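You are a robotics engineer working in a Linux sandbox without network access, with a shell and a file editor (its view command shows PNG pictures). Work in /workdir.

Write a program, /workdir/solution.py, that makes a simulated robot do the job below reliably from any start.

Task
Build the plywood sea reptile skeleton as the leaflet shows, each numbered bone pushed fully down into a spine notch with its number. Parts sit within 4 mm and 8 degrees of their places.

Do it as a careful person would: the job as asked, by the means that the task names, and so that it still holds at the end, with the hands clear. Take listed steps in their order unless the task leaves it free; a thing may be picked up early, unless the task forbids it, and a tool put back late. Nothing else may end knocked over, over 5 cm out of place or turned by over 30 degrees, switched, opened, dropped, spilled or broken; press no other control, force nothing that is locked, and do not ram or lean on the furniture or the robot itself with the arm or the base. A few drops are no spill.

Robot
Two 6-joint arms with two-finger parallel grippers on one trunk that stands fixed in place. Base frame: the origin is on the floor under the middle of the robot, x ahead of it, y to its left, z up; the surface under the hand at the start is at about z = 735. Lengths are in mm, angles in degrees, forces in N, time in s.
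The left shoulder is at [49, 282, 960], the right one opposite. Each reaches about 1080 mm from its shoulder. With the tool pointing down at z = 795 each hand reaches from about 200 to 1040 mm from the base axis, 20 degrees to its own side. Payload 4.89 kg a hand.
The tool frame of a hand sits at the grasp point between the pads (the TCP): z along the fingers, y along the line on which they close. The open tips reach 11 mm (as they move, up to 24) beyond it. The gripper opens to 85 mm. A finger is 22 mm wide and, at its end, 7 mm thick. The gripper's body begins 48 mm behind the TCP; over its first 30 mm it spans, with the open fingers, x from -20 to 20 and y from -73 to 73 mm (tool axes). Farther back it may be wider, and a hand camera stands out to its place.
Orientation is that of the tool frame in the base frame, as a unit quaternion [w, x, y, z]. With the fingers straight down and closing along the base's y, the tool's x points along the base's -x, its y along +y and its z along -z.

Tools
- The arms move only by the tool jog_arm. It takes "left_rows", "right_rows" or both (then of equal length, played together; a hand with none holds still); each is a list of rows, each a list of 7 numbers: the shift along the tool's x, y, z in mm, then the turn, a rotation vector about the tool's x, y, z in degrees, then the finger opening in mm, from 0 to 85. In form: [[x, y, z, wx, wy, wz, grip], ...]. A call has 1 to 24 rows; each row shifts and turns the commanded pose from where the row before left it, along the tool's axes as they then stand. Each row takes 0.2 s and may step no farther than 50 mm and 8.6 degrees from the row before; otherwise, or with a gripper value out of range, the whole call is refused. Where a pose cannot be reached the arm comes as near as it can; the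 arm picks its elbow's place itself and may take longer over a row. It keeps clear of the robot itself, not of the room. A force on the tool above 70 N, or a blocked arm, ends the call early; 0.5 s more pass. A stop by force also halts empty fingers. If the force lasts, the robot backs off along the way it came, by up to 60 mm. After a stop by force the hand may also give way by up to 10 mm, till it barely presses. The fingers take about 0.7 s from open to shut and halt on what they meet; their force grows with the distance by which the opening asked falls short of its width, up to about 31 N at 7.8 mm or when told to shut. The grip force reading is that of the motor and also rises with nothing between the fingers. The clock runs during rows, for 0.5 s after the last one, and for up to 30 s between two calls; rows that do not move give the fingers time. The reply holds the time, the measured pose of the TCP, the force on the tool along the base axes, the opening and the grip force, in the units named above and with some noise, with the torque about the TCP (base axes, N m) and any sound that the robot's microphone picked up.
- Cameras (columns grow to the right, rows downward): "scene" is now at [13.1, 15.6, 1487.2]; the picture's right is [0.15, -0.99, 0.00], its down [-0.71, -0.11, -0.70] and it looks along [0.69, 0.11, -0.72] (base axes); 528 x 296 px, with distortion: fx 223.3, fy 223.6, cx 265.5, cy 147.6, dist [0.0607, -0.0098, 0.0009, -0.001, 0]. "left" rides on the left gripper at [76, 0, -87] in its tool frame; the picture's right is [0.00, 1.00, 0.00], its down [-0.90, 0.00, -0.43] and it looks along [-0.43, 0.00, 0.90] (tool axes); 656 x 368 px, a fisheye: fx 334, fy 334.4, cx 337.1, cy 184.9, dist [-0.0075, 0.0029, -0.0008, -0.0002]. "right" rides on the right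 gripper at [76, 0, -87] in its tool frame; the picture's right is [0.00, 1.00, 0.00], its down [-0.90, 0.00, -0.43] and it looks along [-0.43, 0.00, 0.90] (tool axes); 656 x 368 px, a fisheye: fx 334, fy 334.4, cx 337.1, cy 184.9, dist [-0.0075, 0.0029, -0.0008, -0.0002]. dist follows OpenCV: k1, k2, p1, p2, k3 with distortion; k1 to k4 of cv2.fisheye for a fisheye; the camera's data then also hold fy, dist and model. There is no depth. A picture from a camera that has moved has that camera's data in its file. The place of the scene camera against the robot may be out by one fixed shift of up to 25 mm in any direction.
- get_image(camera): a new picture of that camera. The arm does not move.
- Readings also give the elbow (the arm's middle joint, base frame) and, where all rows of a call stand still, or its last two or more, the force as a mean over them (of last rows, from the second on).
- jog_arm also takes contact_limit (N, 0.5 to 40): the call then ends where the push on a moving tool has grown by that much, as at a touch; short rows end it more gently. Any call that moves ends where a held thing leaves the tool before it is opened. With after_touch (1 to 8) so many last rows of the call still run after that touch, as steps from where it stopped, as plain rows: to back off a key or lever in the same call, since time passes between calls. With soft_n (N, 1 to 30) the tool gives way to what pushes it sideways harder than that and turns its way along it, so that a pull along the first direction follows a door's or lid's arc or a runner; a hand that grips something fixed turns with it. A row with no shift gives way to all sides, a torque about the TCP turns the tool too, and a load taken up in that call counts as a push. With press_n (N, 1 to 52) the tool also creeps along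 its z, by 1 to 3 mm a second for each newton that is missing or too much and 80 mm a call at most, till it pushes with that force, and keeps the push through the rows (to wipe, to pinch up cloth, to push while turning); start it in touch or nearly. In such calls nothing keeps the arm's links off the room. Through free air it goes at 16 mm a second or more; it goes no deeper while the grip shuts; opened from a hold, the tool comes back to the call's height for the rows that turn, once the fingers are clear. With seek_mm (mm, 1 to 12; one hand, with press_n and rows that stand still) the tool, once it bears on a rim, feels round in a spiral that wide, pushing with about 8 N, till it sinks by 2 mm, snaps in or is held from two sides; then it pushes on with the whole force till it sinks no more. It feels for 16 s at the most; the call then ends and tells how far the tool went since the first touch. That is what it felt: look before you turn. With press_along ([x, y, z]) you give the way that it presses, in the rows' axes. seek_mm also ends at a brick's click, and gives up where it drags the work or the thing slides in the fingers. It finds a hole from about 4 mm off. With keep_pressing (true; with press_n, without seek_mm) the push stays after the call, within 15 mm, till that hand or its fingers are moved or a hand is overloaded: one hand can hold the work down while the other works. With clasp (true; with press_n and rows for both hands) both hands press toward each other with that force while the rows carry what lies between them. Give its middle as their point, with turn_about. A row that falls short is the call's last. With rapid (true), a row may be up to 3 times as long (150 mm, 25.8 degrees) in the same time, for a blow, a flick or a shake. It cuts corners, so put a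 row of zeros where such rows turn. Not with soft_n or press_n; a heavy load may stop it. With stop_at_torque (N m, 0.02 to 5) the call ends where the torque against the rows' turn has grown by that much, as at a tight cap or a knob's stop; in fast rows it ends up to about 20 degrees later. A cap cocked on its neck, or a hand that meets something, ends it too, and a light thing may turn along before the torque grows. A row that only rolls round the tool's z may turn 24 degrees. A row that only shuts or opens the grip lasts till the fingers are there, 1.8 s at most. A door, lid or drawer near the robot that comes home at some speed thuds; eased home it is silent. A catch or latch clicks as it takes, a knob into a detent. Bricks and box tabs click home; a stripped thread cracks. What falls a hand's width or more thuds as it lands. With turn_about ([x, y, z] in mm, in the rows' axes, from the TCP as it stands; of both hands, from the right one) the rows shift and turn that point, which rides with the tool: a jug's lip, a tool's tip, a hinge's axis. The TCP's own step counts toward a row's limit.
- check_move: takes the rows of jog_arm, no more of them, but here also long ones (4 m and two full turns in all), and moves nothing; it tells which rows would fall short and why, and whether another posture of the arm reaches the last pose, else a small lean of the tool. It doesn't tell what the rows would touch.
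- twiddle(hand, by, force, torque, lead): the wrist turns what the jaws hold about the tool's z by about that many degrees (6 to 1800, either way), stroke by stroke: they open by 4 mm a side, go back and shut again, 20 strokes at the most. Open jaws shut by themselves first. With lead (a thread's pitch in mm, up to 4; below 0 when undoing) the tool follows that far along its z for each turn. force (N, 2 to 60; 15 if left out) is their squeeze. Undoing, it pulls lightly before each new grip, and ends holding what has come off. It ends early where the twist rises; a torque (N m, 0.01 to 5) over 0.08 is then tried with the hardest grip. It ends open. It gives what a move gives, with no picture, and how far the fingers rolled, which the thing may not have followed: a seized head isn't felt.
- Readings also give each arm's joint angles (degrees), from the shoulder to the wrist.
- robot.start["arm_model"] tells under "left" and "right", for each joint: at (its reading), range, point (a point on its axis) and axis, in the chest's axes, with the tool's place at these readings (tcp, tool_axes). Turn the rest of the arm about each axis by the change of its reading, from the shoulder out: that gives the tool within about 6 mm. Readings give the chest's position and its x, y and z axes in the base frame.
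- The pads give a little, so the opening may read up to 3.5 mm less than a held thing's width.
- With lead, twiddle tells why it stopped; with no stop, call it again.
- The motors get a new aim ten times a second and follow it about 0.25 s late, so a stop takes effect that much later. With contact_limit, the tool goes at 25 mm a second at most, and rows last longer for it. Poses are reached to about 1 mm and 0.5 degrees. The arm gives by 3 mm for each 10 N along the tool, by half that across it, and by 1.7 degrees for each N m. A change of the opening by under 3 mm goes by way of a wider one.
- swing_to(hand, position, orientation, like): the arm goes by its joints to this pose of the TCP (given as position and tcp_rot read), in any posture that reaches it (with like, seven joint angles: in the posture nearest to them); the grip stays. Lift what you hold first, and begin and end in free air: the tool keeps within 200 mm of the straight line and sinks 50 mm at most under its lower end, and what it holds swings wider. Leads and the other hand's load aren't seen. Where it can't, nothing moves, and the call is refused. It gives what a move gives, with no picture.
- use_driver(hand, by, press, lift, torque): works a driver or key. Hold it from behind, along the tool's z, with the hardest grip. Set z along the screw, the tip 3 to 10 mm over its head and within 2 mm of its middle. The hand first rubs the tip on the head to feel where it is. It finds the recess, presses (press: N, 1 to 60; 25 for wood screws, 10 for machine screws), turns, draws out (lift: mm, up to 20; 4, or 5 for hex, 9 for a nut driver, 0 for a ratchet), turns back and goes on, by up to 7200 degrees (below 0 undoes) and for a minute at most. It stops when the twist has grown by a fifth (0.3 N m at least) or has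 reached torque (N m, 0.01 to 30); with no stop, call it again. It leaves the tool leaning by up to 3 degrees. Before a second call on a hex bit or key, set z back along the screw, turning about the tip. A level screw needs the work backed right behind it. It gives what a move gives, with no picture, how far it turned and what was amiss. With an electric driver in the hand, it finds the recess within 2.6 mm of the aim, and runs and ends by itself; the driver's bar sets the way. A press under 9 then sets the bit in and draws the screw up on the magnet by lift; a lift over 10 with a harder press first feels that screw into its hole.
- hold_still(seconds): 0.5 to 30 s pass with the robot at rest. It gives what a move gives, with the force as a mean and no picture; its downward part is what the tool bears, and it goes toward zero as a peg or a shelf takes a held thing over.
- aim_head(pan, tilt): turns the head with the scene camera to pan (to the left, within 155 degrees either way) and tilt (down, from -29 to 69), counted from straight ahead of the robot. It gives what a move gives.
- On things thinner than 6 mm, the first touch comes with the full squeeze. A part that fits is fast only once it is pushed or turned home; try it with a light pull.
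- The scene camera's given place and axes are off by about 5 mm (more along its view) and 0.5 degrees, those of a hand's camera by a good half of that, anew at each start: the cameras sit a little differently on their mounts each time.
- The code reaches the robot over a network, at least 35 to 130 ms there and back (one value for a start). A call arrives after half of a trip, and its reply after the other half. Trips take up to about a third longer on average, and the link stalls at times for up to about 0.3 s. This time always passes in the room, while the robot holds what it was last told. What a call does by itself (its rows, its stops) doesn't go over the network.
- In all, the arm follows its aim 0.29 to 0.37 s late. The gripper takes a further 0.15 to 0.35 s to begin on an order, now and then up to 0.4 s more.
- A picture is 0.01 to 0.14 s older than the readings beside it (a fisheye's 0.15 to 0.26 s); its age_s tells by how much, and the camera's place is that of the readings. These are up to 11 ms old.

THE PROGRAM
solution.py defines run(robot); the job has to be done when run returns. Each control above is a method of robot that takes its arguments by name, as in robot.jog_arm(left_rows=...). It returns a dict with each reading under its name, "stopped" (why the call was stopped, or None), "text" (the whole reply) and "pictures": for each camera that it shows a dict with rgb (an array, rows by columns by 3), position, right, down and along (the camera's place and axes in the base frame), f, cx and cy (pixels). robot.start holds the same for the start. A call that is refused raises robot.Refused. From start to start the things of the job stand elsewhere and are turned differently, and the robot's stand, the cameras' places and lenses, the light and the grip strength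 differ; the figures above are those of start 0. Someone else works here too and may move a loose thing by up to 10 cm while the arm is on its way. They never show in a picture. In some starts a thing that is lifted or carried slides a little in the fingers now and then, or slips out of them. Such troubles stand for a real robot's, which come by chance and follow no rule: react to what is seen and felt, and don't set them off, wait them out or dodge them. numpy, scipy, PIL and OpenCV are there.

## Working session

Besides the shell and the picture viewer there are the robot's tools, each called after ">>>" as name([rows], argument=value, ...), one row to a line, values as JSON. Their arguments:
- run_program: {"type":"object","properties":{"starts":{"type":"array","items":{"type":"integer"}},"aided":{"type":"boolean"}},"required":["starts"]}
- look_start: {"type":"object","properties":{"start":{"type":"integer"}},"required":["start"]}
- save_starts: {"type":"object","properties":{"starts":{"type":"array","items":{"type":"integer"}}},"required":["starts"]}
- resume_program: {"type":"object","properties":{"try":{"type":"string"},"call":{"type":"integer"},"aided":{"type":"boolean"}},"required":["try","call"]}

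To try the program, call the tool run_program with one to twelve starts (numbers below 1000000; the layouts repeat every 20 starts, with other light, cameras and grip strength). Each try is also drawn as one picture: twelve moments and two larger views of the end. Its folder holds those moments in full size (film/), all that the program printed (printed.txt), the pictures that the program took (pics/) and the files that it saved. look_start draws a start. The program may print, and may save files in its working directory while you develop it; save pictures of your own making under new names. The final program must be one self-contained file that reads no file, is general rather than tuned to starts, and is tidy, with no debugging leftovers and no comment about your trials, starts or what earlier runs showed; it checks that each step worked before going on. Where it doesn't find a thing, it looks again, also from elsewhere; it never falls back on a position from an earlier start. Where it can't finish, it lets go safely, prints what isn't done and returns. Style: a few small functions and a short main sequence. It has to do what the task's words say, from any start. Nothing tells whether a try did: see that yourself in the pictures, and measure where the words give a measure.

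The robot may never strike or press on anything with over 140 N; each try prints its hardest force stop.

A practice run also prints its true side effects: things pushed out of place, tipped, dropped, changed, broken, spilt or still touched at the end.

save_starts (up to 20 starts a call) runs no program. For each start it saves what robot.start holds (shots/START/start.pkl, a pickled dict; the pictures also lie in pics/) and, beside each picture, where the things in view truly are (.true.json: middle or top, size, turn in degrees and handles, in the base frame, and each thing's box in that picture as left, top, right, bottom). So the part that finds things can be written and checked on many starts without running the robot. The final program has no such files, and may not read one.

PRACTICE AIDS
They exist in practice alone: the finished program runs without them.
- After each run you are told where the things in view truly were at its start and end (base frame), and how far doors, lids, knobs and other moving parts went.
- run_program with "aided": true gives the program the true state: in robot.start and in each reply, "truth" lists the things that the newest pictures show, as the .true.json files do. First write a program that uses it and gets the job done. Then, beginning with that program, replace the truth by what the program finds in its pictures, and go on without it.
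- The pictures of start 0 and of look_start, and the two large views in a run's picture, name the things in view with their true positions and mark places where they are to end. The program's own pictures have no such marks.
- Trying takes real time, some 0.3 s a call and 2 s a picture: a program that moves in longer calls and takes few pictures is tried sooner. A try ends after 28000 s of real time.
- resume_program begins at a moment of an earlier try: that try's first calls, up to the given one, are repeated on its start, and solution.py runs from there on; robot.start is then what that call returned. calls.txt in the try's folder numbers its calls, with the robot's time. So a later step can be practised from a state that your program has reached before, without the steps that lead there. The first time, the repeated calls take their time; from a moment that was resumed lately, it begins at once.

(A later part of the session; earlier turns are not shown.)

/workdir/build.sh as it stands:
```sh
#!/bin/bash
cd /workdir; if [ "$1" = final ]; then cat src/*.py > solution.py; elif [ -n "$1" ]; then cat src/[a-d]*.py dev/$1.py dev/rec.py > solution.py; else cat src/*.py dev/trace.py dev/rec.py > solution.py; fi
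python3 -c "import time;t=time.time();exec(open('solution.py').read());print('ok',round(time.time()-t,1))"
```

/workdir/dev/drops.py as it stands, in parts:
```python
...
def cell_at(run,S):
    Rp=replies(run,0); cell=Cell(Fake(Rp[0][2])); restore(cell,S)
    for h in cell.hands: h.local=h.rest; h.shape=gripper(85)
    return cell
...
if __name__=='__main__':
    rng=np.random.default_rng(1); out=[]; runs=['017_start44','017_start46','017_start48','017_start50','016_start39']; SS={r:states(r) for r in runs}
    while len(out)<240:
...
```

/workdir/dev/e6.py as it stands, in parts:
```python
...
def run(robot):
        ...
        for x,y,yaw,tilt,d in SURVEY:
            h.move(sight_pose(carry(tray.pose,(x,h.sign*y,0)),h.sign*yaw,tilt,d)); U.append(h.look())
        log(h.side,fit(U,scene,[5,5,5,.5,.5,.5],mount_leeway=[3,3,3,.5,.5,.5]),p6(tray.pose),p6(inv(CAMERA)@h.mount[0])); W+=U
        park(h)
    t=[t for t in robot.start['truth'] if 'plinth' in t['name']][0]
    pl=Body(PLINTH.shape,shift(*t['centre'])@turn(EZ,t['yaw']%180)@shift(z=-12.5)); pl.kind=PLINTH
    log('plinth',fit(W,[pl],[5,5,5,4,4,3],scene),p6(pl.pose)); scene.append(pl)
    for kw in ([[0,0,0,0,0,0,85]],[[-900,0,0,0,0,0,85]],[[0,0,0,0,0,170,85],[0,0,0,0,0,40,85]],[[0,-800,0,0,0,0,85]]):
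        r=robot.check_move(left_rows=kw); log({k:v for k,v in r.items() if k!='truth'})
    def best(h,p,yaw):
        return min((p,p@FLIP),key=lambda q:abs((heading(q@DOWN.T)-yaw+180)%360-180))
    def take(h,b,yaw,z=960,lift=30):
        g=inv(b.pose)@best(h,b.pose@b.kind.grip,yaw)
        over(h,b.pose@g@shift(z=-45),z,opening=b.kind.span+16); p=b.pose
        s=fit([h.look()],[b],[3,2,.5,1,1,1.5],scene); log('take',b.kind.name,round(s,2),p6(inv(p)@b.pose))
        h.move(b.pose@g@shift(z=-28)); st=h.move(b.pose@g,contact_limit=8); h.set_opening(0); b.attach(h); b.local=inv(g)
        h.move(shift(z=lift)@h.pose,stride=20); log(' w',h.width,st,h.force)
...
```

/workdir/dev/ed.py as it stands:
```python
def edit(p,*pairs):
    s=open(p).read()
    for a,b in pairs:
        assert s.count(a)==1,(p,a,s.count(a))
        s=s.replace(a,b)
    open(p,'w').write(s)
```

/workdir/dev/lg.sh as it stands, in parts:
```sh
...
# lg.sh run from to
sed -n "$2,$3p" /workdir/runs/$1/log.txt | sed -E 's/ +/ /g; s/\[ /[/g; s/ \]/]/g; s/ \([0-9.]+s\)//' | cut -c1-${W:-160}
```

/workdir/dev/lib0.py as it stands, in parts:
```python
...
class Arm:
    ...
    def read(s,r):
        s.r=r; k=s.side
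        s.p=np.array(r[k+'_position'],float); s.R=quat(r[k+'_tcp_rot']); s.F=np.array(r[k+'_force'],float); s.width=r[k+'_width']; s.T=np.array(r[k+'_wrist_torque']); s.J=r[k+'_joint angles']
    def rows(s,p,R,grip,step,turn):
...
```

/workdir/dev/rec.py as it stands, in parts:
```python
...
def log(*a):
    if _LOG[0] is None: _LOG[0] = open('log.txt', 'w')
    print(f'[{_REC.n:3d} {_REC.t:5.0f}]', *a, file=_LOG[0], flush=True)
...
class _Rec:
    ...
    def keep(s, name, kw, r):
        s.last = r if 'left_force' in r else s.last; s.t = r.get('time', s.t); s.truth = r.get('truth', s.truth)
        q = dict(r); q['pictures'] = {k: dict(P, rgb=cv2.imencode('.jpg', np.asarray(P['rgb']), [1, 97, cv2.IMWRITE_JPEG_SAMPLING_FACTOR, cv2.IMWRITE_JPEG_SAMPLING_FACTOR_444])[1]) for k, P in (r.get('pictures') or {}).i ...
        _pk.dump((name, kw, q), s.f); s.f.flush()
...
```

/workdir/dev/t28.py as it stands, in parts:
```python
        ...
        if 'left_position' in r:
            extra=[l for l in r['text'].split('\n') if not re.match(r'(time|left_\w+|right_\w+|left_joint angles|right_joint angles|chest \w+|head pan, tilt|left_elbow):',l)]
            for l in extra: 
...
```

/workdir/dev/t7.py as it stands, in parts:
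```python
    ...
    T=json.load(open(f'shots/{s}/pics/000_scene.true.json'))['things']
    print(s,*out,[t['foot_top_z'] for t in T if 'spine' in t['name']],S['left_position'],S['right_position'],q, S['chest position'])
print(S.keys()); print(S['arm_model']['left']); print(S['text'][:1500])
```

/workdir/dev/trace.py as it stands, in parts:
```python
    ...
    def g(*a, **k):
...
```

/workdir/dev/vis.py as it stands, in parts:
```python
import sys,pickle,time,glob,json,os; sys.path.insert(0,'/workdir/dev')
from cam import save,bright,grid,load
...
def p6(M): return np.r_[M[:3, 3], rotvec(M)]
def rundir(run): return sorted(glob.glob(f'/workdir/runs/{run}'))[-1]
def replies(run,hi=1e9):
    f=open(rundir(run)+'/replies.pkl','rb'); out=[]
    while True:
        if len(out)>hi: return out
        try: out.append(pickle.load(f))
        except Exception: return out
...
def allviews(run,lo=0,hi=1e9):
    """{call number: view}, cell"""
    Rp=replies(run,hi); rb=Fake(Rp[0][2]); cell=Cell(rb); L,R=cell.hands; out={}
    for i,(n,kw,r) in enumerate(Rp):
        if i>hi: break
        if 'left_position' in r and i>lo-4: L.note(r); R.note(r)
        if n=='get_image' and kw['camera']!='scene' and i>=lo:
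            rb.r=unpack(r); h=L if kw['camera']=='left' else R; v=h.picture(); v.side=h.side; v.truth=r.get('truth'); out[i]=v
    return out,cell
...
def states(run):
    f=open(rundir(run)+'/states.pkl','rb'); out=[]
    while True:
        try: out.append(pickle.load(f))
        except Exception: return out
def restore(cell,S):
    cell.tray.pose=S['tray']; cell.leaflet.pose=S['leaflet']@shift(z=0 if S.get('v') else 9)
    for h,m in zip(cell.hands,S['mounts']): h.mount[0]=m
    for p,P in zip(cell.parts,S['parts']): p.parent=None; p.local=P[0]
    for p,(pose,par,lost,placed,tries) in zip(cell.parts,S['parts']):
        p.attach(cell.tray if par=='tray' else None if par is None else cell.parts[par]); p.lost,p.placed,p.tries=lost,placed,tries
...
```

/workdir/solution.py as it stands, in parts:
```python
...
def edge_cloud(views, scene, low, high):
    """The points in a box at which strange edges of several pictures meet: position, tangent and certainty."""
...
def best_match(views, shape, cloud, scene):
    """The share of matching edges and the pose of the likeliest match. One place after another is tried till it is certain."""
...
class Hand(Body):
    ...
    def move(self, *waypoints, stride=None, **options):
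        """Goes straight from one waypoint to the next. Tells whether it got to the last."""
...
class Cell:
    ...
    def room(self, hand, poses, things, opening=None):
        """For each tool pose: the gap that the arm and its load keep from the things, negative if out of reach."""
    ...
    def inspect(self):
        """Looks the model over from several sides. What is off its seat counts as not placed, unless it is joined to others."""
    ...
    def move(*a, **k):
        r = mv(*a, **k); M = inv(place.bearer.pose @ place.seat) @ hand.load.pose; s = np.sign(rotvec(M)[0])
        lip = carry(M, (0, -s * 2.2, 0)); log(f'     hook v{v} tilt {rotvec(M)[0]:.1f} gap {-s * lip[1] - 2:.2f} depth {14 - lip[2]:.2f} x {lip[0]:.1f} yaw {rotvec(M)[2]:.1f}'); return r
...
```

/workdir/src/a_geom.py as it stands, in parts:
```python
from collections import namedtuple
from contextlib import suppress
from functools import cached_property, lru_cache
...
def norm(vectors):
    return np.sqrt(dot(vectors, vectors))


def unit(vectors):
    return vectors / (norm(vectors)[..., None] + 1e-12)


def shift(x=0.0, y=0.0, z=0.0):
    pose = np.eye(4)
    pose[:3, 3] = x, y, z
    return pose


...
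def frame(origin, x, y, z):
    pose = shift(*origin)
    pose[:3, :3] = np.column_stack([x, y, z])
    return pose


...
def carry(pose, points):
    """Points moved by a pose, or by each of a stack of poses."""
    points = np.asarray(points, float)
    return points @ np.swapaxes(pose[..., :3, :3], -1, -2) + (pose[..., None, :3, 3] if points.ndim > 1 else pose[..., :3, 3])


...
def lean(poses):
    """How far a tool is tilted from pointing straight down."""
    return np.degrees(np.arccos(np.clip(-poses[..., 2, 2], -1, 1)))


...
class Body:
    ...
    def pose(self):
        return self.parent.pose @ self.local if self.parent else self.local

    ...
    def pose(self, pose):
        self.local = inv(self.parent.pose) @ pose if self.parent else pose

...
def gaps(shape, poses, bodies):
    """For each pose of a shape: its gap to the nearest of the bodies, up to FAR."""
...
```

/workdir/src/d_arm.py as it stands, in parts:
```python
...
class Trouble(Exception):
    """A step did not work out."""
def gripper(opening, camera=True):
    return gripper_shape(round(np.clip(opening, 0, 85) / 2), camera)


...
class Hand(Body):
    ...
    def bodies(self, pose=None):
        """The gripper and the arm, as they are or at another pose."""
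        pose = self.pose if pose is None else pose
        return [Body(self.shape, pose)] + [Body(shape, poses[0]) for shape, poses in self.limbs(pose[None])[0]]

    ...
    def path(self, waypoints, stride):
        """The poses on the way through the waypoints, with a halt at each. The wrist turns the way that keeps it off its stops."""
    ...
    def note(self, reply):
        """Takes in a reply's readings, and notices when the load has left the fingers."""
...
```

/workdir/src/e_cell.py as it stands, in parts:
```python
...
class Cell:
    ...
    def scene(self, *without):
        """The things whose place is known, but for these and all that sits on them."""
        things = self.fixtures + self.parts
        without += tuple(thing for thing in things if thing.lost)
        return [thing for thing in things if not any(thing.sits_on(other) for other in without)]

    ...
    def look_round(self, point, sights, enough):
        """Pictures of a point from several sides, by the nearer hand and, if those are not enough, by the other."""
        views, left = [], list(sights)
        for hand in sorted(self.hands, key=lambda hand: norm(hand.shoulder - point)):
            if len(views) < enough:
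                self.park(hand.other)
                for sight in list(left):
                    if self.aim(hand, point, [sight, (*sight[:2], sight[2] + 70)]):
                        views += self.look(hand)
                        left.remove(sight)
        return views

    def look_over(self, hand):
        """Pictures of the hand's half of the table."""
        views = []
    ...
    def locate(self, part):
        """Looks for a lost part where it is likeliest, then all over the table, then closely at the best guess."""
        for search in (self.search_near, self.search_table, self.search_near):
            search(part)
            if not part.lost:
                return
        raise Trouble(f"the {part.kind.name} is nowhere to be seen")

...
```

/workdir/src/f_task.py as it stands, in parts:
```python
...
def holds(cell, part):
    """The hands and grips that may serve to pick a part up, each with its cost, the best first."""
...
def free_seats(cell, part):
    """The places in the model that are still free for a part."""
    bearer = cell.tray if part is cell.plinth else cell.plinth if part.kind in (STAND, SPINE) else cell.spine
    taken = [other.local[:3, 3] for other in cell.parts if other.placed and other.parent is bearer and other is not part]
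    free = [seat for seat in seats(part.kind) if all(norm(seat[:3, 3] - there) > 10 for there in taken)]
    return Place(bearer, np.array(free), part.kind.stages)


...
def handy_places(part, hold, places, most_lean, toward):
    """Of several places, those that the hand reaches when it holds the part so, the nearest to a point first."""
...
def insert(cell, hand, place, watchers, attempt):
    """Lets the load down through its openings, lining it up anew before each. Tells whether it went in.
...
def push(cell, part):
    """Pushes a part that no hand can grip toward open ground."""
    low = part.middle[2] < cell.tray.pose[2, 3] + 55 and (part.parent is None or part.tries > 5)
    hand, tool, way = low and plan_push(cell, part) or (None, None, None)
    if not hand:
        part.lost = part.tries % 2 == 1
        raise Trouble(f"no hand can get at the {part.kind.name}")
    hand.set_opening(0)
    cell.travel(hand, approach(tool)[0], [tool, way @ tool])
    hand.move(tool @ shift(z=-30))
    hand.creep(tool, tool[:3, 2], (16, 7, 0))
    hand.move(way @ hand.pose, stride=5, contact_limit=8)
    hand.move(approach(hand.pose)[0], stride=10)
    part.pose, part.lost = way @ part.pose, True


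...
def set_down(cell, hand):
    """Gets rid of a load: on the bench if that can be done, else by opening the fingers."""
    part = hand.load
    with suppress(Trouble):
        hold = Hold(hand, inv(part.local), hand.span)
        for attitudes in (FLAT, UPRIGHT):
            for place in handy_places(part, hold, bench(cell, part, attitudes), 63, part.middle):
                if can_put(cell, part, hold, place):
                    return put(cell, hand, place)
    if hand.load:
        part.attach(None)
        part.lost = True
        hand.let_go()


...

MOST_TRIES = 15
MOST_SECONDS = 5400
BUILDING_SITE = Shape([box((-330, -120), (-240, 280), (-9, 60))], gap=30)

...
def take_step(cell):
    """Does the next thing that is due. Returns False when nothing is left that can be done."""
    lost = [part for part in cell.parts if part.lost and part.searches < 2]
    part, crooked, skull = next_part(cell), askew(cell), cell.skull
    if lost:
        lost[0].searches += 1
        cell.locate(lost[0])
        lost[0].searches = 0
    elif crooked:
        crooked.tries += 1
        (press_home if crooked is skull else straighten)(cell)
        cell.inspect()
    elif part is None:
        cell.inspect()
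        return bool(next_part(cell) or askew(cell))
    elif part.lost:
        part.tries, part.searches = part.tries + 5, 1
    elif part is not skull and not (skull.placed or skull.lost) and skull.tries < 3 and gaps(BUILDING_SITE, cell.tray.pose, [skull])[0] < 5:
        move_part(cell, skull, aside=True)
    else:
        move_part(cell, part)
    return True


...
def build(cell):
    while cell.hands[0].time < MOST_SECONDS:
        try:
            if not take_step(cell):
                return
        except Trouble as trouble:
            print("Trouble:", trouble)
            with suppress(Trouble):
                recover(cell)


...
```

>>> run_program(starts=[44,46,48,50], aided=true)

```text
start 44: the program ran to its end; ended at 501 s after 319 calls; force stops 0; side effects: none; picture: runs/020_start44/film.png
truly, at the start (base frame, mm): dark plinth middle [623.0, 137.0, 756.0], turned -143.0 degrees; forked stand middle [903.0, 315.0, 795.0], turned -90.0 degrees; forked stand middle [904.0, 400.0, 795.0], turned -90.0 degrees; long spine middle [901.0, 21.0, 788.0], turned -90.0 degrees; neck bone middle [649.0, -283.0, 765.0], turned -90.0 degrees; neck bone middle [654.0, 402.0, 765.0], turned -90.0 degrees; neck bone middle [713.0, 307.0, 765.0], turned -90.0 degrees; flipper pair middle [838.0, 356.0, 778.0], turned -90.0 degrees; flipper pair middle [773.0, 356.0, 778.0], turned -90.0 degrees; smallest rib middle [708.0, -373.0, 775.0], turned -90.0 degrees; smallest rib middle [714.0, 402.0, 775.0], turned -90.0 degrees; small rib middle [774.0, -274.0, 779.0], turned -90.0 degrees; small rib middle [838.0, -369.0, 779.0], turned -90.0 degrees; large rib middle [774.0, -369.0, 784.0], turned -90.0 degrees; large rib middle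 [899.0, -265.0, 784.0], turned -90.0 degrees; largest rib middle [839.0, -259.0, 788.0], turned -90.0 degrees
truly, at the end (base frame, mm): dark plinth middle [689.0, 17.0, 756.0], turned -90.0 degrees; forked stand middle [903.0, 315.0, 795.0], turned -90.0 degrees; forked stand middle [904.0, 400.0, 795.0], turned -90.0 degrees; long spine middle [901.0, 21.0, 788.0], turned -90.0 degrees; neck bone middle [649.0, -283.0, 765.0], turned -90.0 degrees; neck bone middle [654.0, 402.0, 765.0], turned -90.0 degrees; neck bone middle [713.0, 307.0, 765.0], turned -90.0 degrees; flipper pair middle [838.0, 356.0, 778.0], turned -90.0 degrees; flipper pair middle [773.0, 356.0, 778.0], turned -90.0 degrees; smallest rib middle [708.0, -373.0, 775.0], turned -90.0 degrees; smallest rib middle [714.0, 402.0, 775.0], turned -90.0 degrees; small rib middle [774.0, -274.0, 779.0], turned -90.0 degrees; small rib middle [838.0, -369.0, 779.0], turned -90.0 degrees; large rib middle [773.0, -369.0, 784.0], turned -90.0 degrees; large rib middle [899.0, -265.0, 784.0], turned -90.0 degrees; largest rib middle [839.0, -259.0, 788.0], turned -90.0 degrees
Not in place: stand, stand, spine, rib 5, rib 5, rib 6, rib 3, rib 3, rib 4, rib 4, flipper pair, flipper pair, tail bone, tail bone, neck bone, neck bone, neck bone, skull

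start 46: the program ran to its end; ended at 512 s after 329 calls; force stops 0; side effects: none; picture: runs/020_start46/film.png
truly, at the start (base frame, mm): dark plinth middle [475.0, 132.0, 756.0], turned 131.0 degrees; forked stand middle [745.0, 376.0, 795.0], turned -95.0 degrees; forked stand middle [752.0, 461.0, 795.0], turned -95.0 degrees; long spine middle [721.0, 83.0, 788.0], turned -95.0 degrees; neck bone middle [446.0, -201.0, 765.0], turned -95.0 degrees; neck bone middle [503.0, 482.0, 765.0], turned -95.0 degrees; neck bone middle [555.0, 382.0, 765.0], turned -95.0 degrees; flipper pair middle [684.0, 422.0, 778.0], turned -95.0 degrees; flipper pair middle [619.0, 427.0, 778.0], turned -95.0 degrees; smallest rib middle [498.0, -295.0, 775.0], turned -95.0 degrees; smallest rib middle [563.0, 477.0, 775.0], turned -95.0 degrees; small rib middle [571.0, -201.0, 779.0], turned -95.0 degrees; small rib middle [628.0, -301.0, 779.0], turned -95.0 degrees; large rib middle [563.0, -296.0, 784.0], turned -95.0 degrees; large rib middle [697.0, -202.0, 784.0], turned -95.0 degrees; largest rib middle [637.0, -192.0, 788.0], turned -95.0 degrees
truly, at the end (base frame, mm): dark plinth middle [509.0, 95.0, 756.0], turned 85.0 degrees; forked stand middle [745.0, 376.0, 795.0], turned -95.0 degrees; forked stand middle [752.0, 461.0, 795.0], turned -95.0 degrees; long spine middle [721.0, 83.0, 788.0], turned -95.0 degrees; neck bone middle [446.0, -201.0, 765.0], turned -95.0 degrees; neck bone middle [503.0, 482.0, 765.0], turned -95.0 degrees; neck bone middle [555.0, 382.0, 765.0], turned -95.0 degrees; flipper pair middle [684.0, 422.0, 778.0], turned -95.0 degrees; flipper pair middle [619.0, 427.0, 778.0], turned -95.0 degrees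; smallest rib middle [498.0, -295.0, 775.0], turned -95.0 degrees; smallest rib middle [563.0, 477.0, 775.0], turned -95.0 degrees; small rib middle [571.0, -201.0, 779.0], turned -95.0 degrees; small rib middle [628.0, -301.0, 779.0], turned -95.0 degrees; large rib middle [563.0, -296.0, 784.0], turned -95.0 degrees; large rib middle [697.0, -202.0, 784.0], turned -95.0 degrees; largest rib middle [637.0, -192.0, 788.0], turned -95.0 degrees
Not in place: stand, stand, spine, rib 5, rib 5, rib 6, rib 3, rib 3, rib 4, rib 4, flipper pair, flipper pair, tail bone, tail bone, neck bone, neck bone, neck bone, skull

start 48: the program ran to its end; ended at 505 s after 327 calls; force stops 0; side effects: none; picture: runs/020_start48/film.png
truly, at the start (base frame, mm): dark plinth middle [678.0, 174.0, 756.0], turned -103.0 degrees; forked stand middle [905.0, 400.0, 795.0], turned -90.0 degrees; forked stand middle [905.0, 485.0, 795.0], turned -90.0 degrees; long spine middle [905.0, 106.0, 788.0], turned -90.0 degrees; neck bone middle [655.0, -200.0, 765.0], turned -90.0 degrees; neck bone middle [655.0, 485.0, 765.0], turned -90.0 degrees; neck bone middle [715.0, 390.0, 765.0], turned -90.0 degrees; flipper pair middle [840.0, 440.0, 778.0], turned -90.0 degrees; flipper pair middle [775.0, 440.0, 778.0], turned -90.0 degrees; smallest rib middle [715.0, -290.0, 775.0], turned -90.0 degrees; smallest rib middle [715.0, 485.0, 775.0], turned -90.0 degrees; small rib middle [780.0, -190.0, 779.0], turned -90.0 degrees; small rib middle [845.0, -285.0, 779.0], turned -90.0 degrees; large rib middle [780.0, -285.0, 784.0], turned -90.0 degrees; large rib middle [905.0, -180.0, 784.0], turned -90.0 degrees; largest rib middle [845.0, -175.0, 788.0],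 turned -90.0 degrees
truly, at the end (base frame, mm): dark plinth middle [694.0, 103.0, 756.0], turned -90.0 degrees; forked stand middle [908.0, 402.0, 795.0], turned -90.0 degrees; forked stand middle [908.0, 487.0, 795.0], turned -90.0 degrees; long spine middle [907.0, 107.0, 788.0], turned -90.0 degrees; neck bone middle [655.0, -198.0, 765.0], turned -90.0 degrees; neck bone middle [658.0, 487.0, 765.0], turned -90.0 degrees; neck bone middle [718.0, 392.0, 765.0], turned -90.0 degrees; flipper pair middle [843.0, 442.0, 778.0], turned -90.0 degrees; flipper pair middle [778.0, 442.0, 778.0], turned -90.0 degrees; smallest rib middle [715.0, -288.0, 775.0], turned -90.0 degrees; smallest rib middle [718.0, 487.0, 775.0], turned -90.0 degrees; small rib middle [780.0, -188.0, 779.0], turned -90.0 degrees; small rib middle [845.0, -283.0, 779.0], turned -90.0 degrees; large rib middle [780.0, -283.0, 784.0], turned -90.0 degrees; large rib middle [905.0, -179.0, 784.0], turned -90.0 degrees; largest rib middle [845.0, -173.0, 788.0], turned -90.0 degrees
Not in place: stand, stand, spine, rib 5, rib 5, rib 6, rib 3, rib 3, rib 4, rib 4, flipper pair, flipper pair, tail bone, tail bone, neck bone, neck bone, neck bone, skull

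start 50: the program ran to its end; ended at 472 s after 310 calls; force stops 0; side effects: none; picture: runs/020_start50/film.png
truly, at the start (base frame, mm): dark plinth middle [471.0, 121.0, 755.0], turned 127.0 degrees; forked stand middle [782.0, 377.0, 795.0], turned -89.0 degrees; forked stand middle [782.0, 462.0, 795.0], turned -89.0 degrees; long spine middle [785.0, 83.0, 788.0], turned -89.0 degrees; neck bone middle [538.0, -225.0, 765.0], turned -89.0 degrees; neck bone middle [532.0, 460.0, 765.0], turned -89.0 degrees; neck bone middle [592.0, 365.0, 765.0], turned -89.0 degrees; flipper pair middle [717.0, 417.0, 778.0], turned -89.0 degrees; flipper pair middle [652.0, 416.0, 778.0], turned -89.0 degrees; smallest rib middle [599.0, -315.0, 775.0], turned -89.0 degrees; smallest rib middle [592.0, 460.0, 775.0], turned -89.0 degrees; small rib middle [663.0, -214.0, 779.0], turned -89.0 degrees; small rib middle [729.0, -308.0, 779.0], turned -89.0 degrees; large rib middle [664.0, -309.0, 784.0], turned -89.0 degrees; large rib middle [788.0, -203.0, 784.0], turned -89.0 degrees; largest rib middle [728.0, -198.0, 788.0], turned -89.0 degrees
truly, at the end (base frame, mm): dark plinth middle [574.0, 75.0, 756.0], turned 91.0 degrees; forked stand middle [782.0, 377.0, 795.0], turned -89.0 degrees; forked stand middle [782.0, 462.0, 795.0], turned -89.0 degrees; long spine middle [785.0, 83.0, 788.0], turned -89.0 degrees; neck bone middle [538.0, -225.0, 765.0], turned -89.0 degrees; neck bone middle [532.0, 460.0, 765.0], turned -89.0 degrees; neck bone middle [592.0, 365.0, 765.0], turned -89.0 degrees; flipper pair middle [717.0, 417.0, 778.0], turned -89.0 degrees; flipper pair middle [652.0, 416.0, 778.0], turned -89.0 degrees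; smallest rib middle [599.0, -315.0, 775.0], turned -89.0 degrees; smallest rib middle [592.0, 460.0, 775.0], turned -89.0 degrees; small rib middle [663.0, -214.0, 779.0], turned -89.0 degrees; small rib middle [729.0, -308.0, 779.0], turned -89.0 degrees; large rib middle [664.0, -309.0, 784.0], turned -89.0 degrees; large rib middle [788.0, -203.0, 784.0], turned -89.0 degrees; largest rib middle [728.0, -198.0, 788.0], turned -89.0 degrees
Not in place: stand, stand, spine, rib 5, rib 5, rib 6, rib 3, rib 3, rib 4, rib 4, flipper pair, flipper pair, tail bone, tail bone, neck bone, neck bone, neck bone, skull
```

```bash
cd /workdir; for s in 44 46 48 50; do echo == $s; grep -E "RESULT|TROUBLE|STOP" runs/020_start$s/log.txt | sed -E 's/ +/ /g' | cut -c1-200; done; cat > /tmp/p.py <<'E'
import sys; sys.path.insert(0,'/workdir/dev')
from vis import *
R=replies('020_start48'); last=None
for i,(n,kw,r) in enumerate(R):
    T=r.get('truth')
    if T:
        T=T if isinstance(T,list) else T.get('things',T)
        for t in T:
            if 'spine' in t['name'] or 'plinth' in t['name']:
                k=t['name']; last=last or {}
                if k not in last or norm(np.subtract(last[k],t['centre']))>0.6: print(i,k,t['centre']); last[k]=t['centre']
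    if n=='jog_arm' and i>170:
        s='left' if 'left_rows' in kw else 'right'
        if kw.get('contact_limit')==8 or norm(np.array(r[s+'_force']))>3 or r['stopped']: print(i,s,len(kw[s+'_rows']),kw.get('contact_limit'),R[i-1][2].get(s+'_position'),r[s+'_position'],r[s+'_force'],(r['stopped'] or '')[:40])
E
./py /tmp/p.py
```

```text
== 44
[211 313] RESULT tail bone 0 wanted [ 0. 80. 0.] got [ 0.19 2.23 -0.15]
[247 372] RESULT tail bone 30 wanted [ 0. 80. 0.] got [19.85 55.35 0.07]
[284 430] RESULT tail bone 48 wanted [-38.97 22.5 0. ] got [-5.82 3.48 0.09]
[318 489] RESULT tail bone 62 wanted [ 0. 25. 0.] got [ 0. 9.63 -0.2 ]
== 46
[202 300] RESULT tail bone 0 wanted [ 0. -80. 0.] got [ 20. -33.26 -0.22]
[244 372] RESULT tail bone 30 wanted [-40. -69.28 0. ] got [-39.43 -30.32 0.08]
[286 436] RESULT tail bone 48 wanted [ 0. -80. 0.] got [ -1.24 -14.94 -0.01]
[328 502] RESULT tail bone 62 wanted [ 0. -80. 0.] got [ 0.99 -31.58 -0.06]
== 48
[217 313] RESULT tail bone 0 wanted [ 0. -80. 0.] got [ 3.43 -34. -0.14]
[253 370] RESULT tail bone 30 wanted [ 0. -80. 0.] got [ 5.85 -37.79 0.21]
[290 430] RESULT tail bone 48 wanted [ 0. -80. 0.] got [ 15.2 -49.29 -0.1 ]
[326 493] RESULT tail bone 62 wanted [12.5 21.65 0. ] got [ 6.34 15.57 0.06]
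== 50
[196 283] RESULT tail bone 0 wanted [ 0. 80. 0.] got [15. 28.42 0.02]
[233 341] RESULT tail bone 30 wanted [-40. 69.28 0. ] got [-4.78 11.23 0.19]
[269 397] RESULT tail bone 48 wanted [-22.5 38.97 0. ] got [-0.03 0.05 -0.11]
[309 462] RESULT tail bone 62 wanted [ 0. 25. 0.] got [-0.24 12.57 0.06]
0 dark plinth [678.0, 174.0, 756.0]
0 long spine [905.0, 106.0, 788.0]
108 dark plinth [678.0, 174.0, 775.0]
112 dark plinth [692.0, 96.0, 767.0]
116 dark plinth [692.0, 101.0, 764.0]
117 dark plinth [692.0, 100.0, 762.0]
118 dark plinth [692.0, 100.0, 760.0]
119 dark plinth [692.0, 100.0, 759.0]
120 dark plinth [692.0, 101.0, 757.0]
121 dark plinth [692.0, 101.0, 756.0]
185 left 16 8 [817.8, 290.1, 768.0] [817.2, 246.9, 767.9] [0.6, -2.3, 1.8] stopped in row 11 (left hand): the force
223 left 1 4 [823.3, 250.5, 776.7] [822.7, 253.3, 770.1] [-0.5, 0.1, 3.0] 
224 left 16 8 [822.7, 253.3, 770.1] [821.1, 203.4, 770.1] [0.0, -0.3, -0.5] stopped in row 12 (left hand): the force
261 left 16 8 [821.5, 211.4, 769.1] [821.9, 133.1, 768.1] [0.2, 2.4, 2.6] 
297 dark plinth [694.0, 102.0, 756.0]
297 long spine [907.0, 107.0, 788.0]
297 left 5 8 [826.1, 122.1, 765.5] [835.5, 141.0, 766.6] [-0.2, -0.8, 1.1] 
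298 dark plinth [694.0, 103.0, 756.0]
```

```bash
cd /workdir && cat > /tmp/p.py <<'E'
import sys; sys.path.insert(0,'/workdir/dev')
from vis import *
def P(r,s):
    w,*a=r[s+'_tcp_rot']; return frame(r[s+'_position'],*Rotation.from_quat([*a,w]).as_matrix().T)
for run in sys.argv[1:]:
  R=replies(run); print(run); L=[l for l in open(rundir(run)+'/log.txt') if 'located' in l or 'RESULT' in l]
  for i,(n,kw,r) in enumerate(R):
    if n=='jog_arm' and kw.get('contact_limit') in (8,12):
        s='left' if 'left_rows' in kw else 'right'; A,B=P(R[i-1][2],s),P(r,s); g=gripper(0)
        d=unit(carry(A,kw[s+'_rows'][0][:3])-A[:3,3]); pts=carry(A,g.points); k=pts[:,2].argmin()
        res=[l for l in L if 'RESULT' in l and int(l[1:].split()[0])>i][0].split('got')[1].strip()
        print(i,s[0],'lean',round(lean(A)),'dir in tool',(d@A[:3,:3]).round(1),'low',pts[k,2].round(1),g.points[k].round(),carry(B,g.points)[:,2].min().round(1),'went',norm((B-A)[:3,3]).round(),'of',5*len(kw[s+'_rows']),(r['stopped'] or '')[18:90].split(':')[-1][:45],res)
E
./py /tmp/p.py 020_start{44,46,48,50}
```

```text
020_start44
182 r lean 0 dir in tool [-0.7  0.7  0. ] low 745.5 [11. -7. 24.] 747.7 went 15.0 of 80  the force on the tool changed by as much as  [ 0.19  2.23 -0.15]
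218 r lean 30 dir in tool [-0.9  0.  -0.5] low 744.8 [-11.  -7.  24.] 745.0 went 80.0 of 80  [19.85 55.35  0.07]
254 r lean 48 dir in tool [-0.7 -0.  -0.7] low 746.0 [-11.  -7.  24.] 747.7 went 44.0 of 45  [-5.82  3.48  0.09]
292 l lean 62 dir in tool [-0.5  0.  -0.9] low 745.2 [-11.   7.  24.] 746.6 went 24.0 of 25  [ 0.    9.63 -0.2 ]
020_start46
167 l lean 0 dir in tool [ 0.7 -0.7  0. ] low 744.6 [-11.  -7.  24.] 744.1 went 79.0 of 80  [ 20.   -33.26  -0.22]
209 l lean 31 dir in tool [-0.9 -0.  -0.5] low 744.7 [-11.   7.  24.] 744.6 went 80.0 of 80  [-39.43 -30.32   0.08]
251 l lean 48 dir in tool [0.7 0.  0.7] low 744.3 [-11.  -7.  24.] 745.1 went 23.0 of 80  the force on the tool changed by as much as  [ -1.24 -14.94  -0.01]
293 l lean 62 dir in tool [-0.5  0.  -0.9] low 744.3 [-11.  -7.  24.] 745.8 went 39.0 of 80  the force on the tool changed by as much as  [  0.99 -31.58  -0.06]
020_start48
185 l lean 0 dir in tool [ 1. -0.  0.] low 744.0 [-11.   7.  24.] 743.9 went 43.0 of 80  the force on the tool changed by as much as  [  3.43 -34.    -0.14]
224 l lean 30 dir in tool [-0.9  0.  -0.5] low 743.8 [-11.   4.  24.] 743.8 went 50.0 of 80  the force on the tool changed by as much as  [  5.85 -37.79   0.21]
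261 l lean 48 dir in tool [-0.5  0.7 -0.5] low 744.8 [-11.  -7.  24.] 743.9 went 78.0 of 80  [ 15.2  -49.29  -0.1 ]
297 l lean 62 dir in tool [-0.3 -0.7 -0.6] low 744.5 [-11.   7.  24.] 745.6 went 21.0 of 25  [ 6.34 15.57  0.06]
020_start50
167 r lean 0 dir in tool [ 0.7  0.7 -0. ] low 745.1 [11.  7. 24.] 747.7 went 63.0 of 80  the force on the tool changed by as much as  [15.   28.42  0.02]
203 r lean 30 dir in tool [0.9 0.  0.5] low 745.0 [-11.   7.  24.] 743.7 went 18.0 of 80  the force on the tool changed by as much as  [-4.78 11.23  0.19]
240 r lean 48 dir in tool [-0.7  0.  -0.7] low 743.8 [-11.   7.  24.] 743.9 went 3.0 of 45  the force on the tool changed by as much as  [-0.03  0.05 -0.11]
277 l lean 62 dir in tool [-0.5 -0.  -0.9] low 745.0 [-11.   7.  24.] 745.8 went 23.0 of 25  [-0.24 12.57  0.06]
```

```bash
cd /workdir && grep -E "surveyed" runs/020_start48/log.txt | sed -E 's/ +/ /g'; cat > /tmp/p.py <<'E'
import sys; sys.path.insert(0,'/workdir/dev')
from vis import *
R=replies('020_start48')
for i in range(291,300): r=R[i][2]; print(i,R[i][0],r.get('left_position'),r.get('left_force'),r.get('left_wrist_torque'),r.get('left_elbow'),[t['centre'] for t in r['truth'] if 'spine' in t['name']],r['text'].split('head pan')[-1][:150].replace('\n',' '))
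V,cell=allviews('020_start48',294,296); S=states('017_start48')[2]; restore(cell,S)
h=cell.hands[0]; print(p6(h.pose), h.pose[:3,2], h.pose[:3,0])
for c in (296,297):
  h.note(R[c][2])
  for k,b in enumerate(h.bodies()):
    print(c,k,sorted([(round(float(gaps(b.shape,b.pose,[t])[0]),1),j) for j,t in enumerate(cell.scene())])[:3])
E
./py /tmp/p.py
```

```text
[ 98 132] surveyed tray [904.88 99.82 743.88 -0.07 0.03 -0. ] leaflet [57.04 48.95 0. -0. 0. -1.99] plinth False [ 678.04 173.48 743.12 -0.28 0.21 -103.27] skull False [ 469.42 -195.98 735.15 -0.92 0.55 67.37] (56.8s)
291 jog_arm [826.8, 96.2, 907.9] [0.7, 0.3, 0.3] [0.02, -0.02, 0.03] [380.7, 316.0, 1222.0] [[905.0, 106.0, 788.0]] , tilt: [8.0, 48.8]
292 jog_arm [811.5, 186.9, 798.8] [-0.1, -0.5, 0.5] [-0.02, 0.03, -0.04] [407.9, 466.3, 1204.7] [[905.0, 106.0, 788.0]] , tilt: [8.0, 48.8]
293 jog_arm [822.8, 147.3, 780.6] [0.4, 0.4, 0.0] [0.02, -0.01, -0.02] [427.2, 449.4, 1177.1] [[905.0, 106.0, 788.0]] , tilt: [8.0, 48.8]
294 jog_arm [823.2, 134.9, 773.7] [-0.2, -0.1, -0.2] [0.02, 0.01, 0.04] [429.5, 440.7, 1169.3] [[905.0, 106.0, 788.0]] , tilt: [8.0, 48.8]
295 jog_arm [825.1, 127.6, 769.1] [0.3, 0.4, 0.2] [-0.02, 0.02, -0.01] [433.1, 439.4, 1164.7] [[905.0, 106.0, 788.0]] , tilt: [8.0, 48.8]
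296 jog_arm [826.1, 122.1, 765.5] [0.4, -0.1, -0.7] [-0.02, 0.0, -0.01] [436.1, 434.2, 1160.3] [[905.0, 106.0, 788.0]] , tilt: [8.0, 48.8]
297 jog_arm [835.5, 141.0, 766.6] [-0.2, -0.8, 1.1] [-0.05, 0.04, -0.02] [436.2, 445.8, 1157.4] [[907.0, 107.0, 788.0]] , tilt: [8.0, 48.8]
298 jog_arm [817.5, 208.5, 799.1] [0.5, -0.4, 0.0] [0.01, -0.01, -0.04] [402.4, 478.6, 1205.5] [[907.0, 107.0, 788.0]] , tilt: [8.0, 48.8]
299 jog_arm [855.9, 174.5, 908.9] [0.1, 0.4, -0.4] [-0.01, 0.01, 0.01] [373.2, 384.4, 1244.6] [[907.0, 107.0, 788.0]] , tilt: [8.0, 48.8]
[826.1  122.1  765.5  102.75 -78.88  61.8 ] [ 0.23 -0.85 -0.47] [ 0.12 -0.45  0.88]
296 0 [(0.5, 1), (9.5, 0), (12.0, 20)]
296 1 [(13.5, 37), (14.7, 28), (17.0, 34)]
296 2 [(25.0, 0), (25.0, 1), (25.0, 2)]
296 3 [(25.0, 0), (25.0, 1), (25.0, 2)]
297 0 [(1.6, 1), (10.6, 0), (20.2, 23)]
297 1 [(14.4, 28), (19.4, 37), (24.9, 34)]
297 2 [(25.0, 0), (25.0, 1), (25.0, 2)]
297 3 [(25.0, 0), (25.0, 1), (25.0, 2)]
```

```bash
cd /workdir && grep -l "not where it was" runs/*/log.txt; grep -h "not where it was" runs/01[5-9]*/log.txt | head; cat > /tmp/p.py <<'E'
import sys; sys.path.insert(0,'/workdir/dev')
from vis import *
R=replies('019_start46')
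for i in range(242,254): r=R[i][2]; print(i,R[i][0],r.get('time'),r.get('left_position'),r.get('right_position'),[t['centre'] for t in r['truth'] if 'smallest' in t['name'] and t['centre'][1]<300],r.get('stopped'))
E
./py /tmp/p.py
```

```text
runs/014_start27/log.txt
runs/014_start3/log.txt
runs/015_start34/log.txt
runs/015_start9/log.txt
[832  1062] TROUBLE in put : the spine is not where it was
[830  1087] TROUBLE in put : the spine is not where it was
[937  1285] TROUBLE in put : the spine is not where it was
242 hold_still 410.9 [645.8, 83.9, 908.8] [399.5, -519.9, 1082.8] [[654.0, 23.0, 746.0]] None
243 get_image None None None [[654.0, 23.0, 746.0]] None
244 jog_arm 438.7 [645.8, 83.9, 908.8] [399.5, -520.0, 1082.8] [[654.0, 23.0, 746.0]] None
245 jog_arm 442.0 [662.2, 17.6, 780.9] [399.5, -520.0, 1082.8] [[646.0, -68.0, 746.0]] None
246 jog_arm 443.0 [662.2, 17.6, 777.7] [399.6, -519.9, 1082.7] [[646.0, -68.0, 746.0]] None
247 jog_arm 444.0 [662.0, 17.9, 775.0] [399.5, -519.9, 1082.8] [[646.0, -68.0, 746.0]] None
248 jog_arm 445.0 [662.4, 17.3, 771.3] [399.5, -520.0, 1082.8] [[646.0, -68.0, 746.0]] None
249 jog_arm 446.0 [662.0, 17.6, 769.5] [399.5, -520.0, 1082.8] [[646.0, -68.0, 746.0]] None
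250 jog_arm 447.1 [662.2, 16.7, 777.5] [399.5, -519.9, 1082.8] [[646.0, -68.0, 746.0]] None
251 jog_arm 448.5 [662.4, 17.4, 847.7] [399.5, -519.9, 1082.8] [[646.0, -68.0, 746.0]] None
252 jog_arm 450.6 [682.2, 5.0, 904.7] [399.4, -520.0, 1082.8] [[646.0, -68.0, 746.0]] None
253 jog_arm 452.6 [682.8, 4.8, 904.8] [399.5, -520.0, 1082.8] [[646.0, -68.0, 746.0]] None
```

```bash
cd /workdir && python3 - <<'E'
import sys; sys.path.insert(0,'dev')
from ed import edit
edit('src/f_task.py',("""    hand.move(way @ hand.pose, stride=5, contact_limit=8)
""","""    goal = way @ hand.pose
    for _ in range(3):
        if hand.move(goal, stride=5, contact_limit=8):
            break
        goal = shift(z=0.5) @ goal
"""),
("""        lost[0].searches = 0
""","""        lost[0].searches = 0
        if lost[0].placed:
            cell.inspect()
"""))
edit('src/a_geom.py',("from collections import namedtuple\n",'''"""Builds the plywood sea reptile skeleton.

The hand cameras find the tray, the plinth and the skull by fitting the kit's outlines to the edges in their pictures.
The parts go in one by one in the leaflet's order, one hand carrying while the other watches from the side.
Each part is measured before the grip, in the fingers and on its seat. What slips or has been moved is sought and taken up again.
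"""
from collections import namedtuple
'''))
E
cat > /tmp/p.py <<'E'
import sys; sys.path.insert(0,'/workdir/dev')
from drops import *
run='018_start53'; cell=cell_at(run,states(run)[6]); part=cell.parts[12]
try: print(edge_cloud([],cell.scene(),np.array([600,0,740.]),np.array([700,100,760.])).shape)
except Exception as e: print('ERR',repr(e))
hold=holds(cell,part)[0][1]; pl=free_seats(cell,part); pl=pl._replace(seat=pl.seat[:0])
print(handy_places(part,hold,pl,63,part.middle), cell.room(hold.hand,np.zeros((0,4,4)),cell.scene()))
print(best_match([],part.shape,np.zeros((0,7)),cell.scene()))
E
./py /tmp/p.py; ./build.sh final; python3 -m pyflakes solution.py 2>&1 | head -3; python3 - <<'E'
import ast,re,collections
s=open('/workdir/solution.py').read(); t=ast.parse(s)
names=collections.Counter(re.findall(r'[A-Za-z_]\w*',s))
defs=[n.name for n in ast.walk(t) if isinstance(n,(ast.FunctionDef,ast.ClassDef))]+[x.id for n in ast.walk(t) if isinstance(n,ast.Assign) for tt in n.targets for x in ast.walk(tt) if isinstance(x,ast.Name)]+[x.attr for n in ast.walk(t) if isinstance(n,ast.Assign) for tt in n.targets for x in ast.walk(tt) if isinstance(x,ast.Attribute)]+[a.asname or a.name for n in ast.walk(t) if isinstance(n,(ast.Import,ast.ImportFrom)) for a in n.names]
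print({d for d in defs if names[d]<2}); print(max(map(len,s.split('\n'))), len(s.split('\n')))
print(re.findall(r'truth|open\(|pickle|trial\w*|start \d',s))
E
```

```text
ERR IndexError('too many indices for array: array is 2-dimensional, but 3 were indexed')
ok 0.8
python3.13: No module named pyflakes
{'run'}
148 1516
['trials', 'trials', 'trials', 'trials', 'trials', 'trials', 'trial', 'trial', 'trial', 'trials', 'trials', 'trials']Traceback (most recent call last):
  File "/tmp/p.py", line 7, in <module>
    print(handy_places(part,hold,pl,63,part.middle), cell.room(hold.hand,np.zeros((0,4,4)),cell.scene()))
          ~~~~~~~~~~~~^^^^^^^^^^^^^^^^^^^^^^^^^^^^^
  File "/workdir/src/f_task.py", line 84, in handy_places
    chance = np.random.default_rng(part.tries).uniform(0, 40 * (part.tries - 1), len(poses))
  File "numpy/random/_generator.pyx", line 1098, in numpy.random._generator.Generator.uniform
  File "numpy/random/_common.pyx", line 635, in numpy.random._common.cont
  File "numpy/random/_common.pyx", line 433, in numpy.random._common.check_constraint
ValueError: high - low < 0
```

```bash
cd /workdir && python3 - <<'E'
import sys,re; sys.path.insert(0,'dev')
from ed import edit
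edit('src/f_task.py',("uniform(0, 40 * (part.tries - 1), len(poses))","uniform(0, 40, len(poses)) * (part.tries - 1)"),
("""    while cell.hands[0].time < MOST_SECONDS:
        try:
            if not take_step(cell):
""","""    for _ in range(MOST_STEPS):
        try:
            if cell.hands[0].time > MOST_SECONDS or not take_step(cell):
"""),("MOST_TRIES = 15\n","MOST_TRIES = 15\nMOST_STEPS = 150\n"))
edit('src/e_cell.py',("""                        left.remove(sight)
        return views
""","""                        left.remove(sight)
        if not views:
            raise Trouble("no camera can be brought near enough")
        return views
"""),
("""            search(part)
            if not part.lost:
""","""            with suppress(Trouble):
                search(part)
            if not part.lost:
"""))
s=open('src/a_geom.py').read().replace('trials','steps'); open('src/a_geom.py','w').write(s)
s=open('src/c_vision.py').read().replace('trials','guesses').replace('trial','guess'); open('src/c_vision.py','w').write(s)
E
./py /tmp/p.py; ./build.sh final; awk 'length>132{print FILENAME":"FNR": "$0}' src/*.py
```

```text
ERR IndexError('too many indices for array: array is 2-dimensional, but 3 were indexed')
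[] []
(0, None)
ok 0.7
src/b_kit.py:18:     It goes in by stages, each from a height over its seat at which it must line up with an opening to a height at which it is inside.
src/d_arm.py:25:     prisms = [box((-20, 20), (-42, 42), (-80, -48)), box((-42, 42), (-45, 45), (-290, -80)), box((-66, -42), (-22, 22), (-165, -100))]
src/d_arm.py:65:         return [(WRIST, frames(self.shoulder + joint, link, self.sign * side)), (FOREARM, frames(self.shoulder + end, elbow - end, side)),
src/e_cell.py:34:         return [bearer] + [thing for thing in self.scene() if thing.sits_on(bearer) and thing is not bearer and thing.shape not in (TABLE, LEAFLET)]
src/e_cell.py:50:             way = [*np.linspace(pose, out, 5)[5 if out is pose else 1:], *(hand.raised(out, out[2, 3] + z) for z in range(20, 150, 20))]
src/e_cell.py:121:         strips = [np.add(row, (x, 0, 0, 0, 0)) for x in np.arange(-330, min(330 - self.tray.pose[0, 3], -331), -150) for row in STRIP]
src/e_cell.py:129:         self.leaflet.pose = find_patch(views, PAGE_FOOT, lambda r, g, b: (b > 0.8 * r) & (r > 0.9 * g), self.tray.pose @ shift(80), (20, 50, 3))
src/e_cell.py:149:             if fit(own, self.stack(self.tray), (3, 3, 2, 0.1, 0.1, 0.4), self.scene(), mount_leeway=(3, 3, 4, 0.3, 0.3, 0.3)) < SURE:
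src/e_cell.py:204:                 joined = len(self.stack(part)) > 1 or part.kind is STAND and self.spine.placed or part is self.skull and part.seated(3)
src/f_task.py:8: HOOK = ((2, 0.7, 18), (-1.5, 0.7, 17), (-2.3, 0.9, 10), (-2.3, 2.6, 5), (-1, 4.5, 0))  # gap, depth and tilt of the skull's lower lip
src/f_task.py:18:     return carry(tools, np.stack([np.column_stack([x + 0 * spans, s * (spans / 2 + 9), tip_reach(spans)]) for x in (-11, 11) for s in (-1, 1)], 1))
src/f_task.py:58:         rank = costs + chance + roll / 200 + (lean(tools) / 50) ** 2 + (lean(grips) / 70) ** 2 + norm(part.middle - hand.shoulder) / 400
src/f_task.py:152:             rated.append((way_home / 40 - clearance(halo + step, standing).mean() - 5 * topples + chance.uniform(0, part.tries / 3), step))
src/f_task.py:260:     """Starts the skull on its tab. Its pocket has no lead-in, so it is tilted, the lower lip is brought against the side of the tab,
src/f_task.py:386:     hand, along = take_hold(cell, sorted(cell.stack(cell.spine)[1:], key=lambda bone: abs(bone.local[0, 3]))), cell.plinth.pose[:3, 0]
src/f_task.py:442:     elif part is not skull and not (skull.placed or skull.lost) and skull.tries < 3 and gaps(BUILDING_SITE, cell.tray.pose, [skull])[0] < 5:
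```

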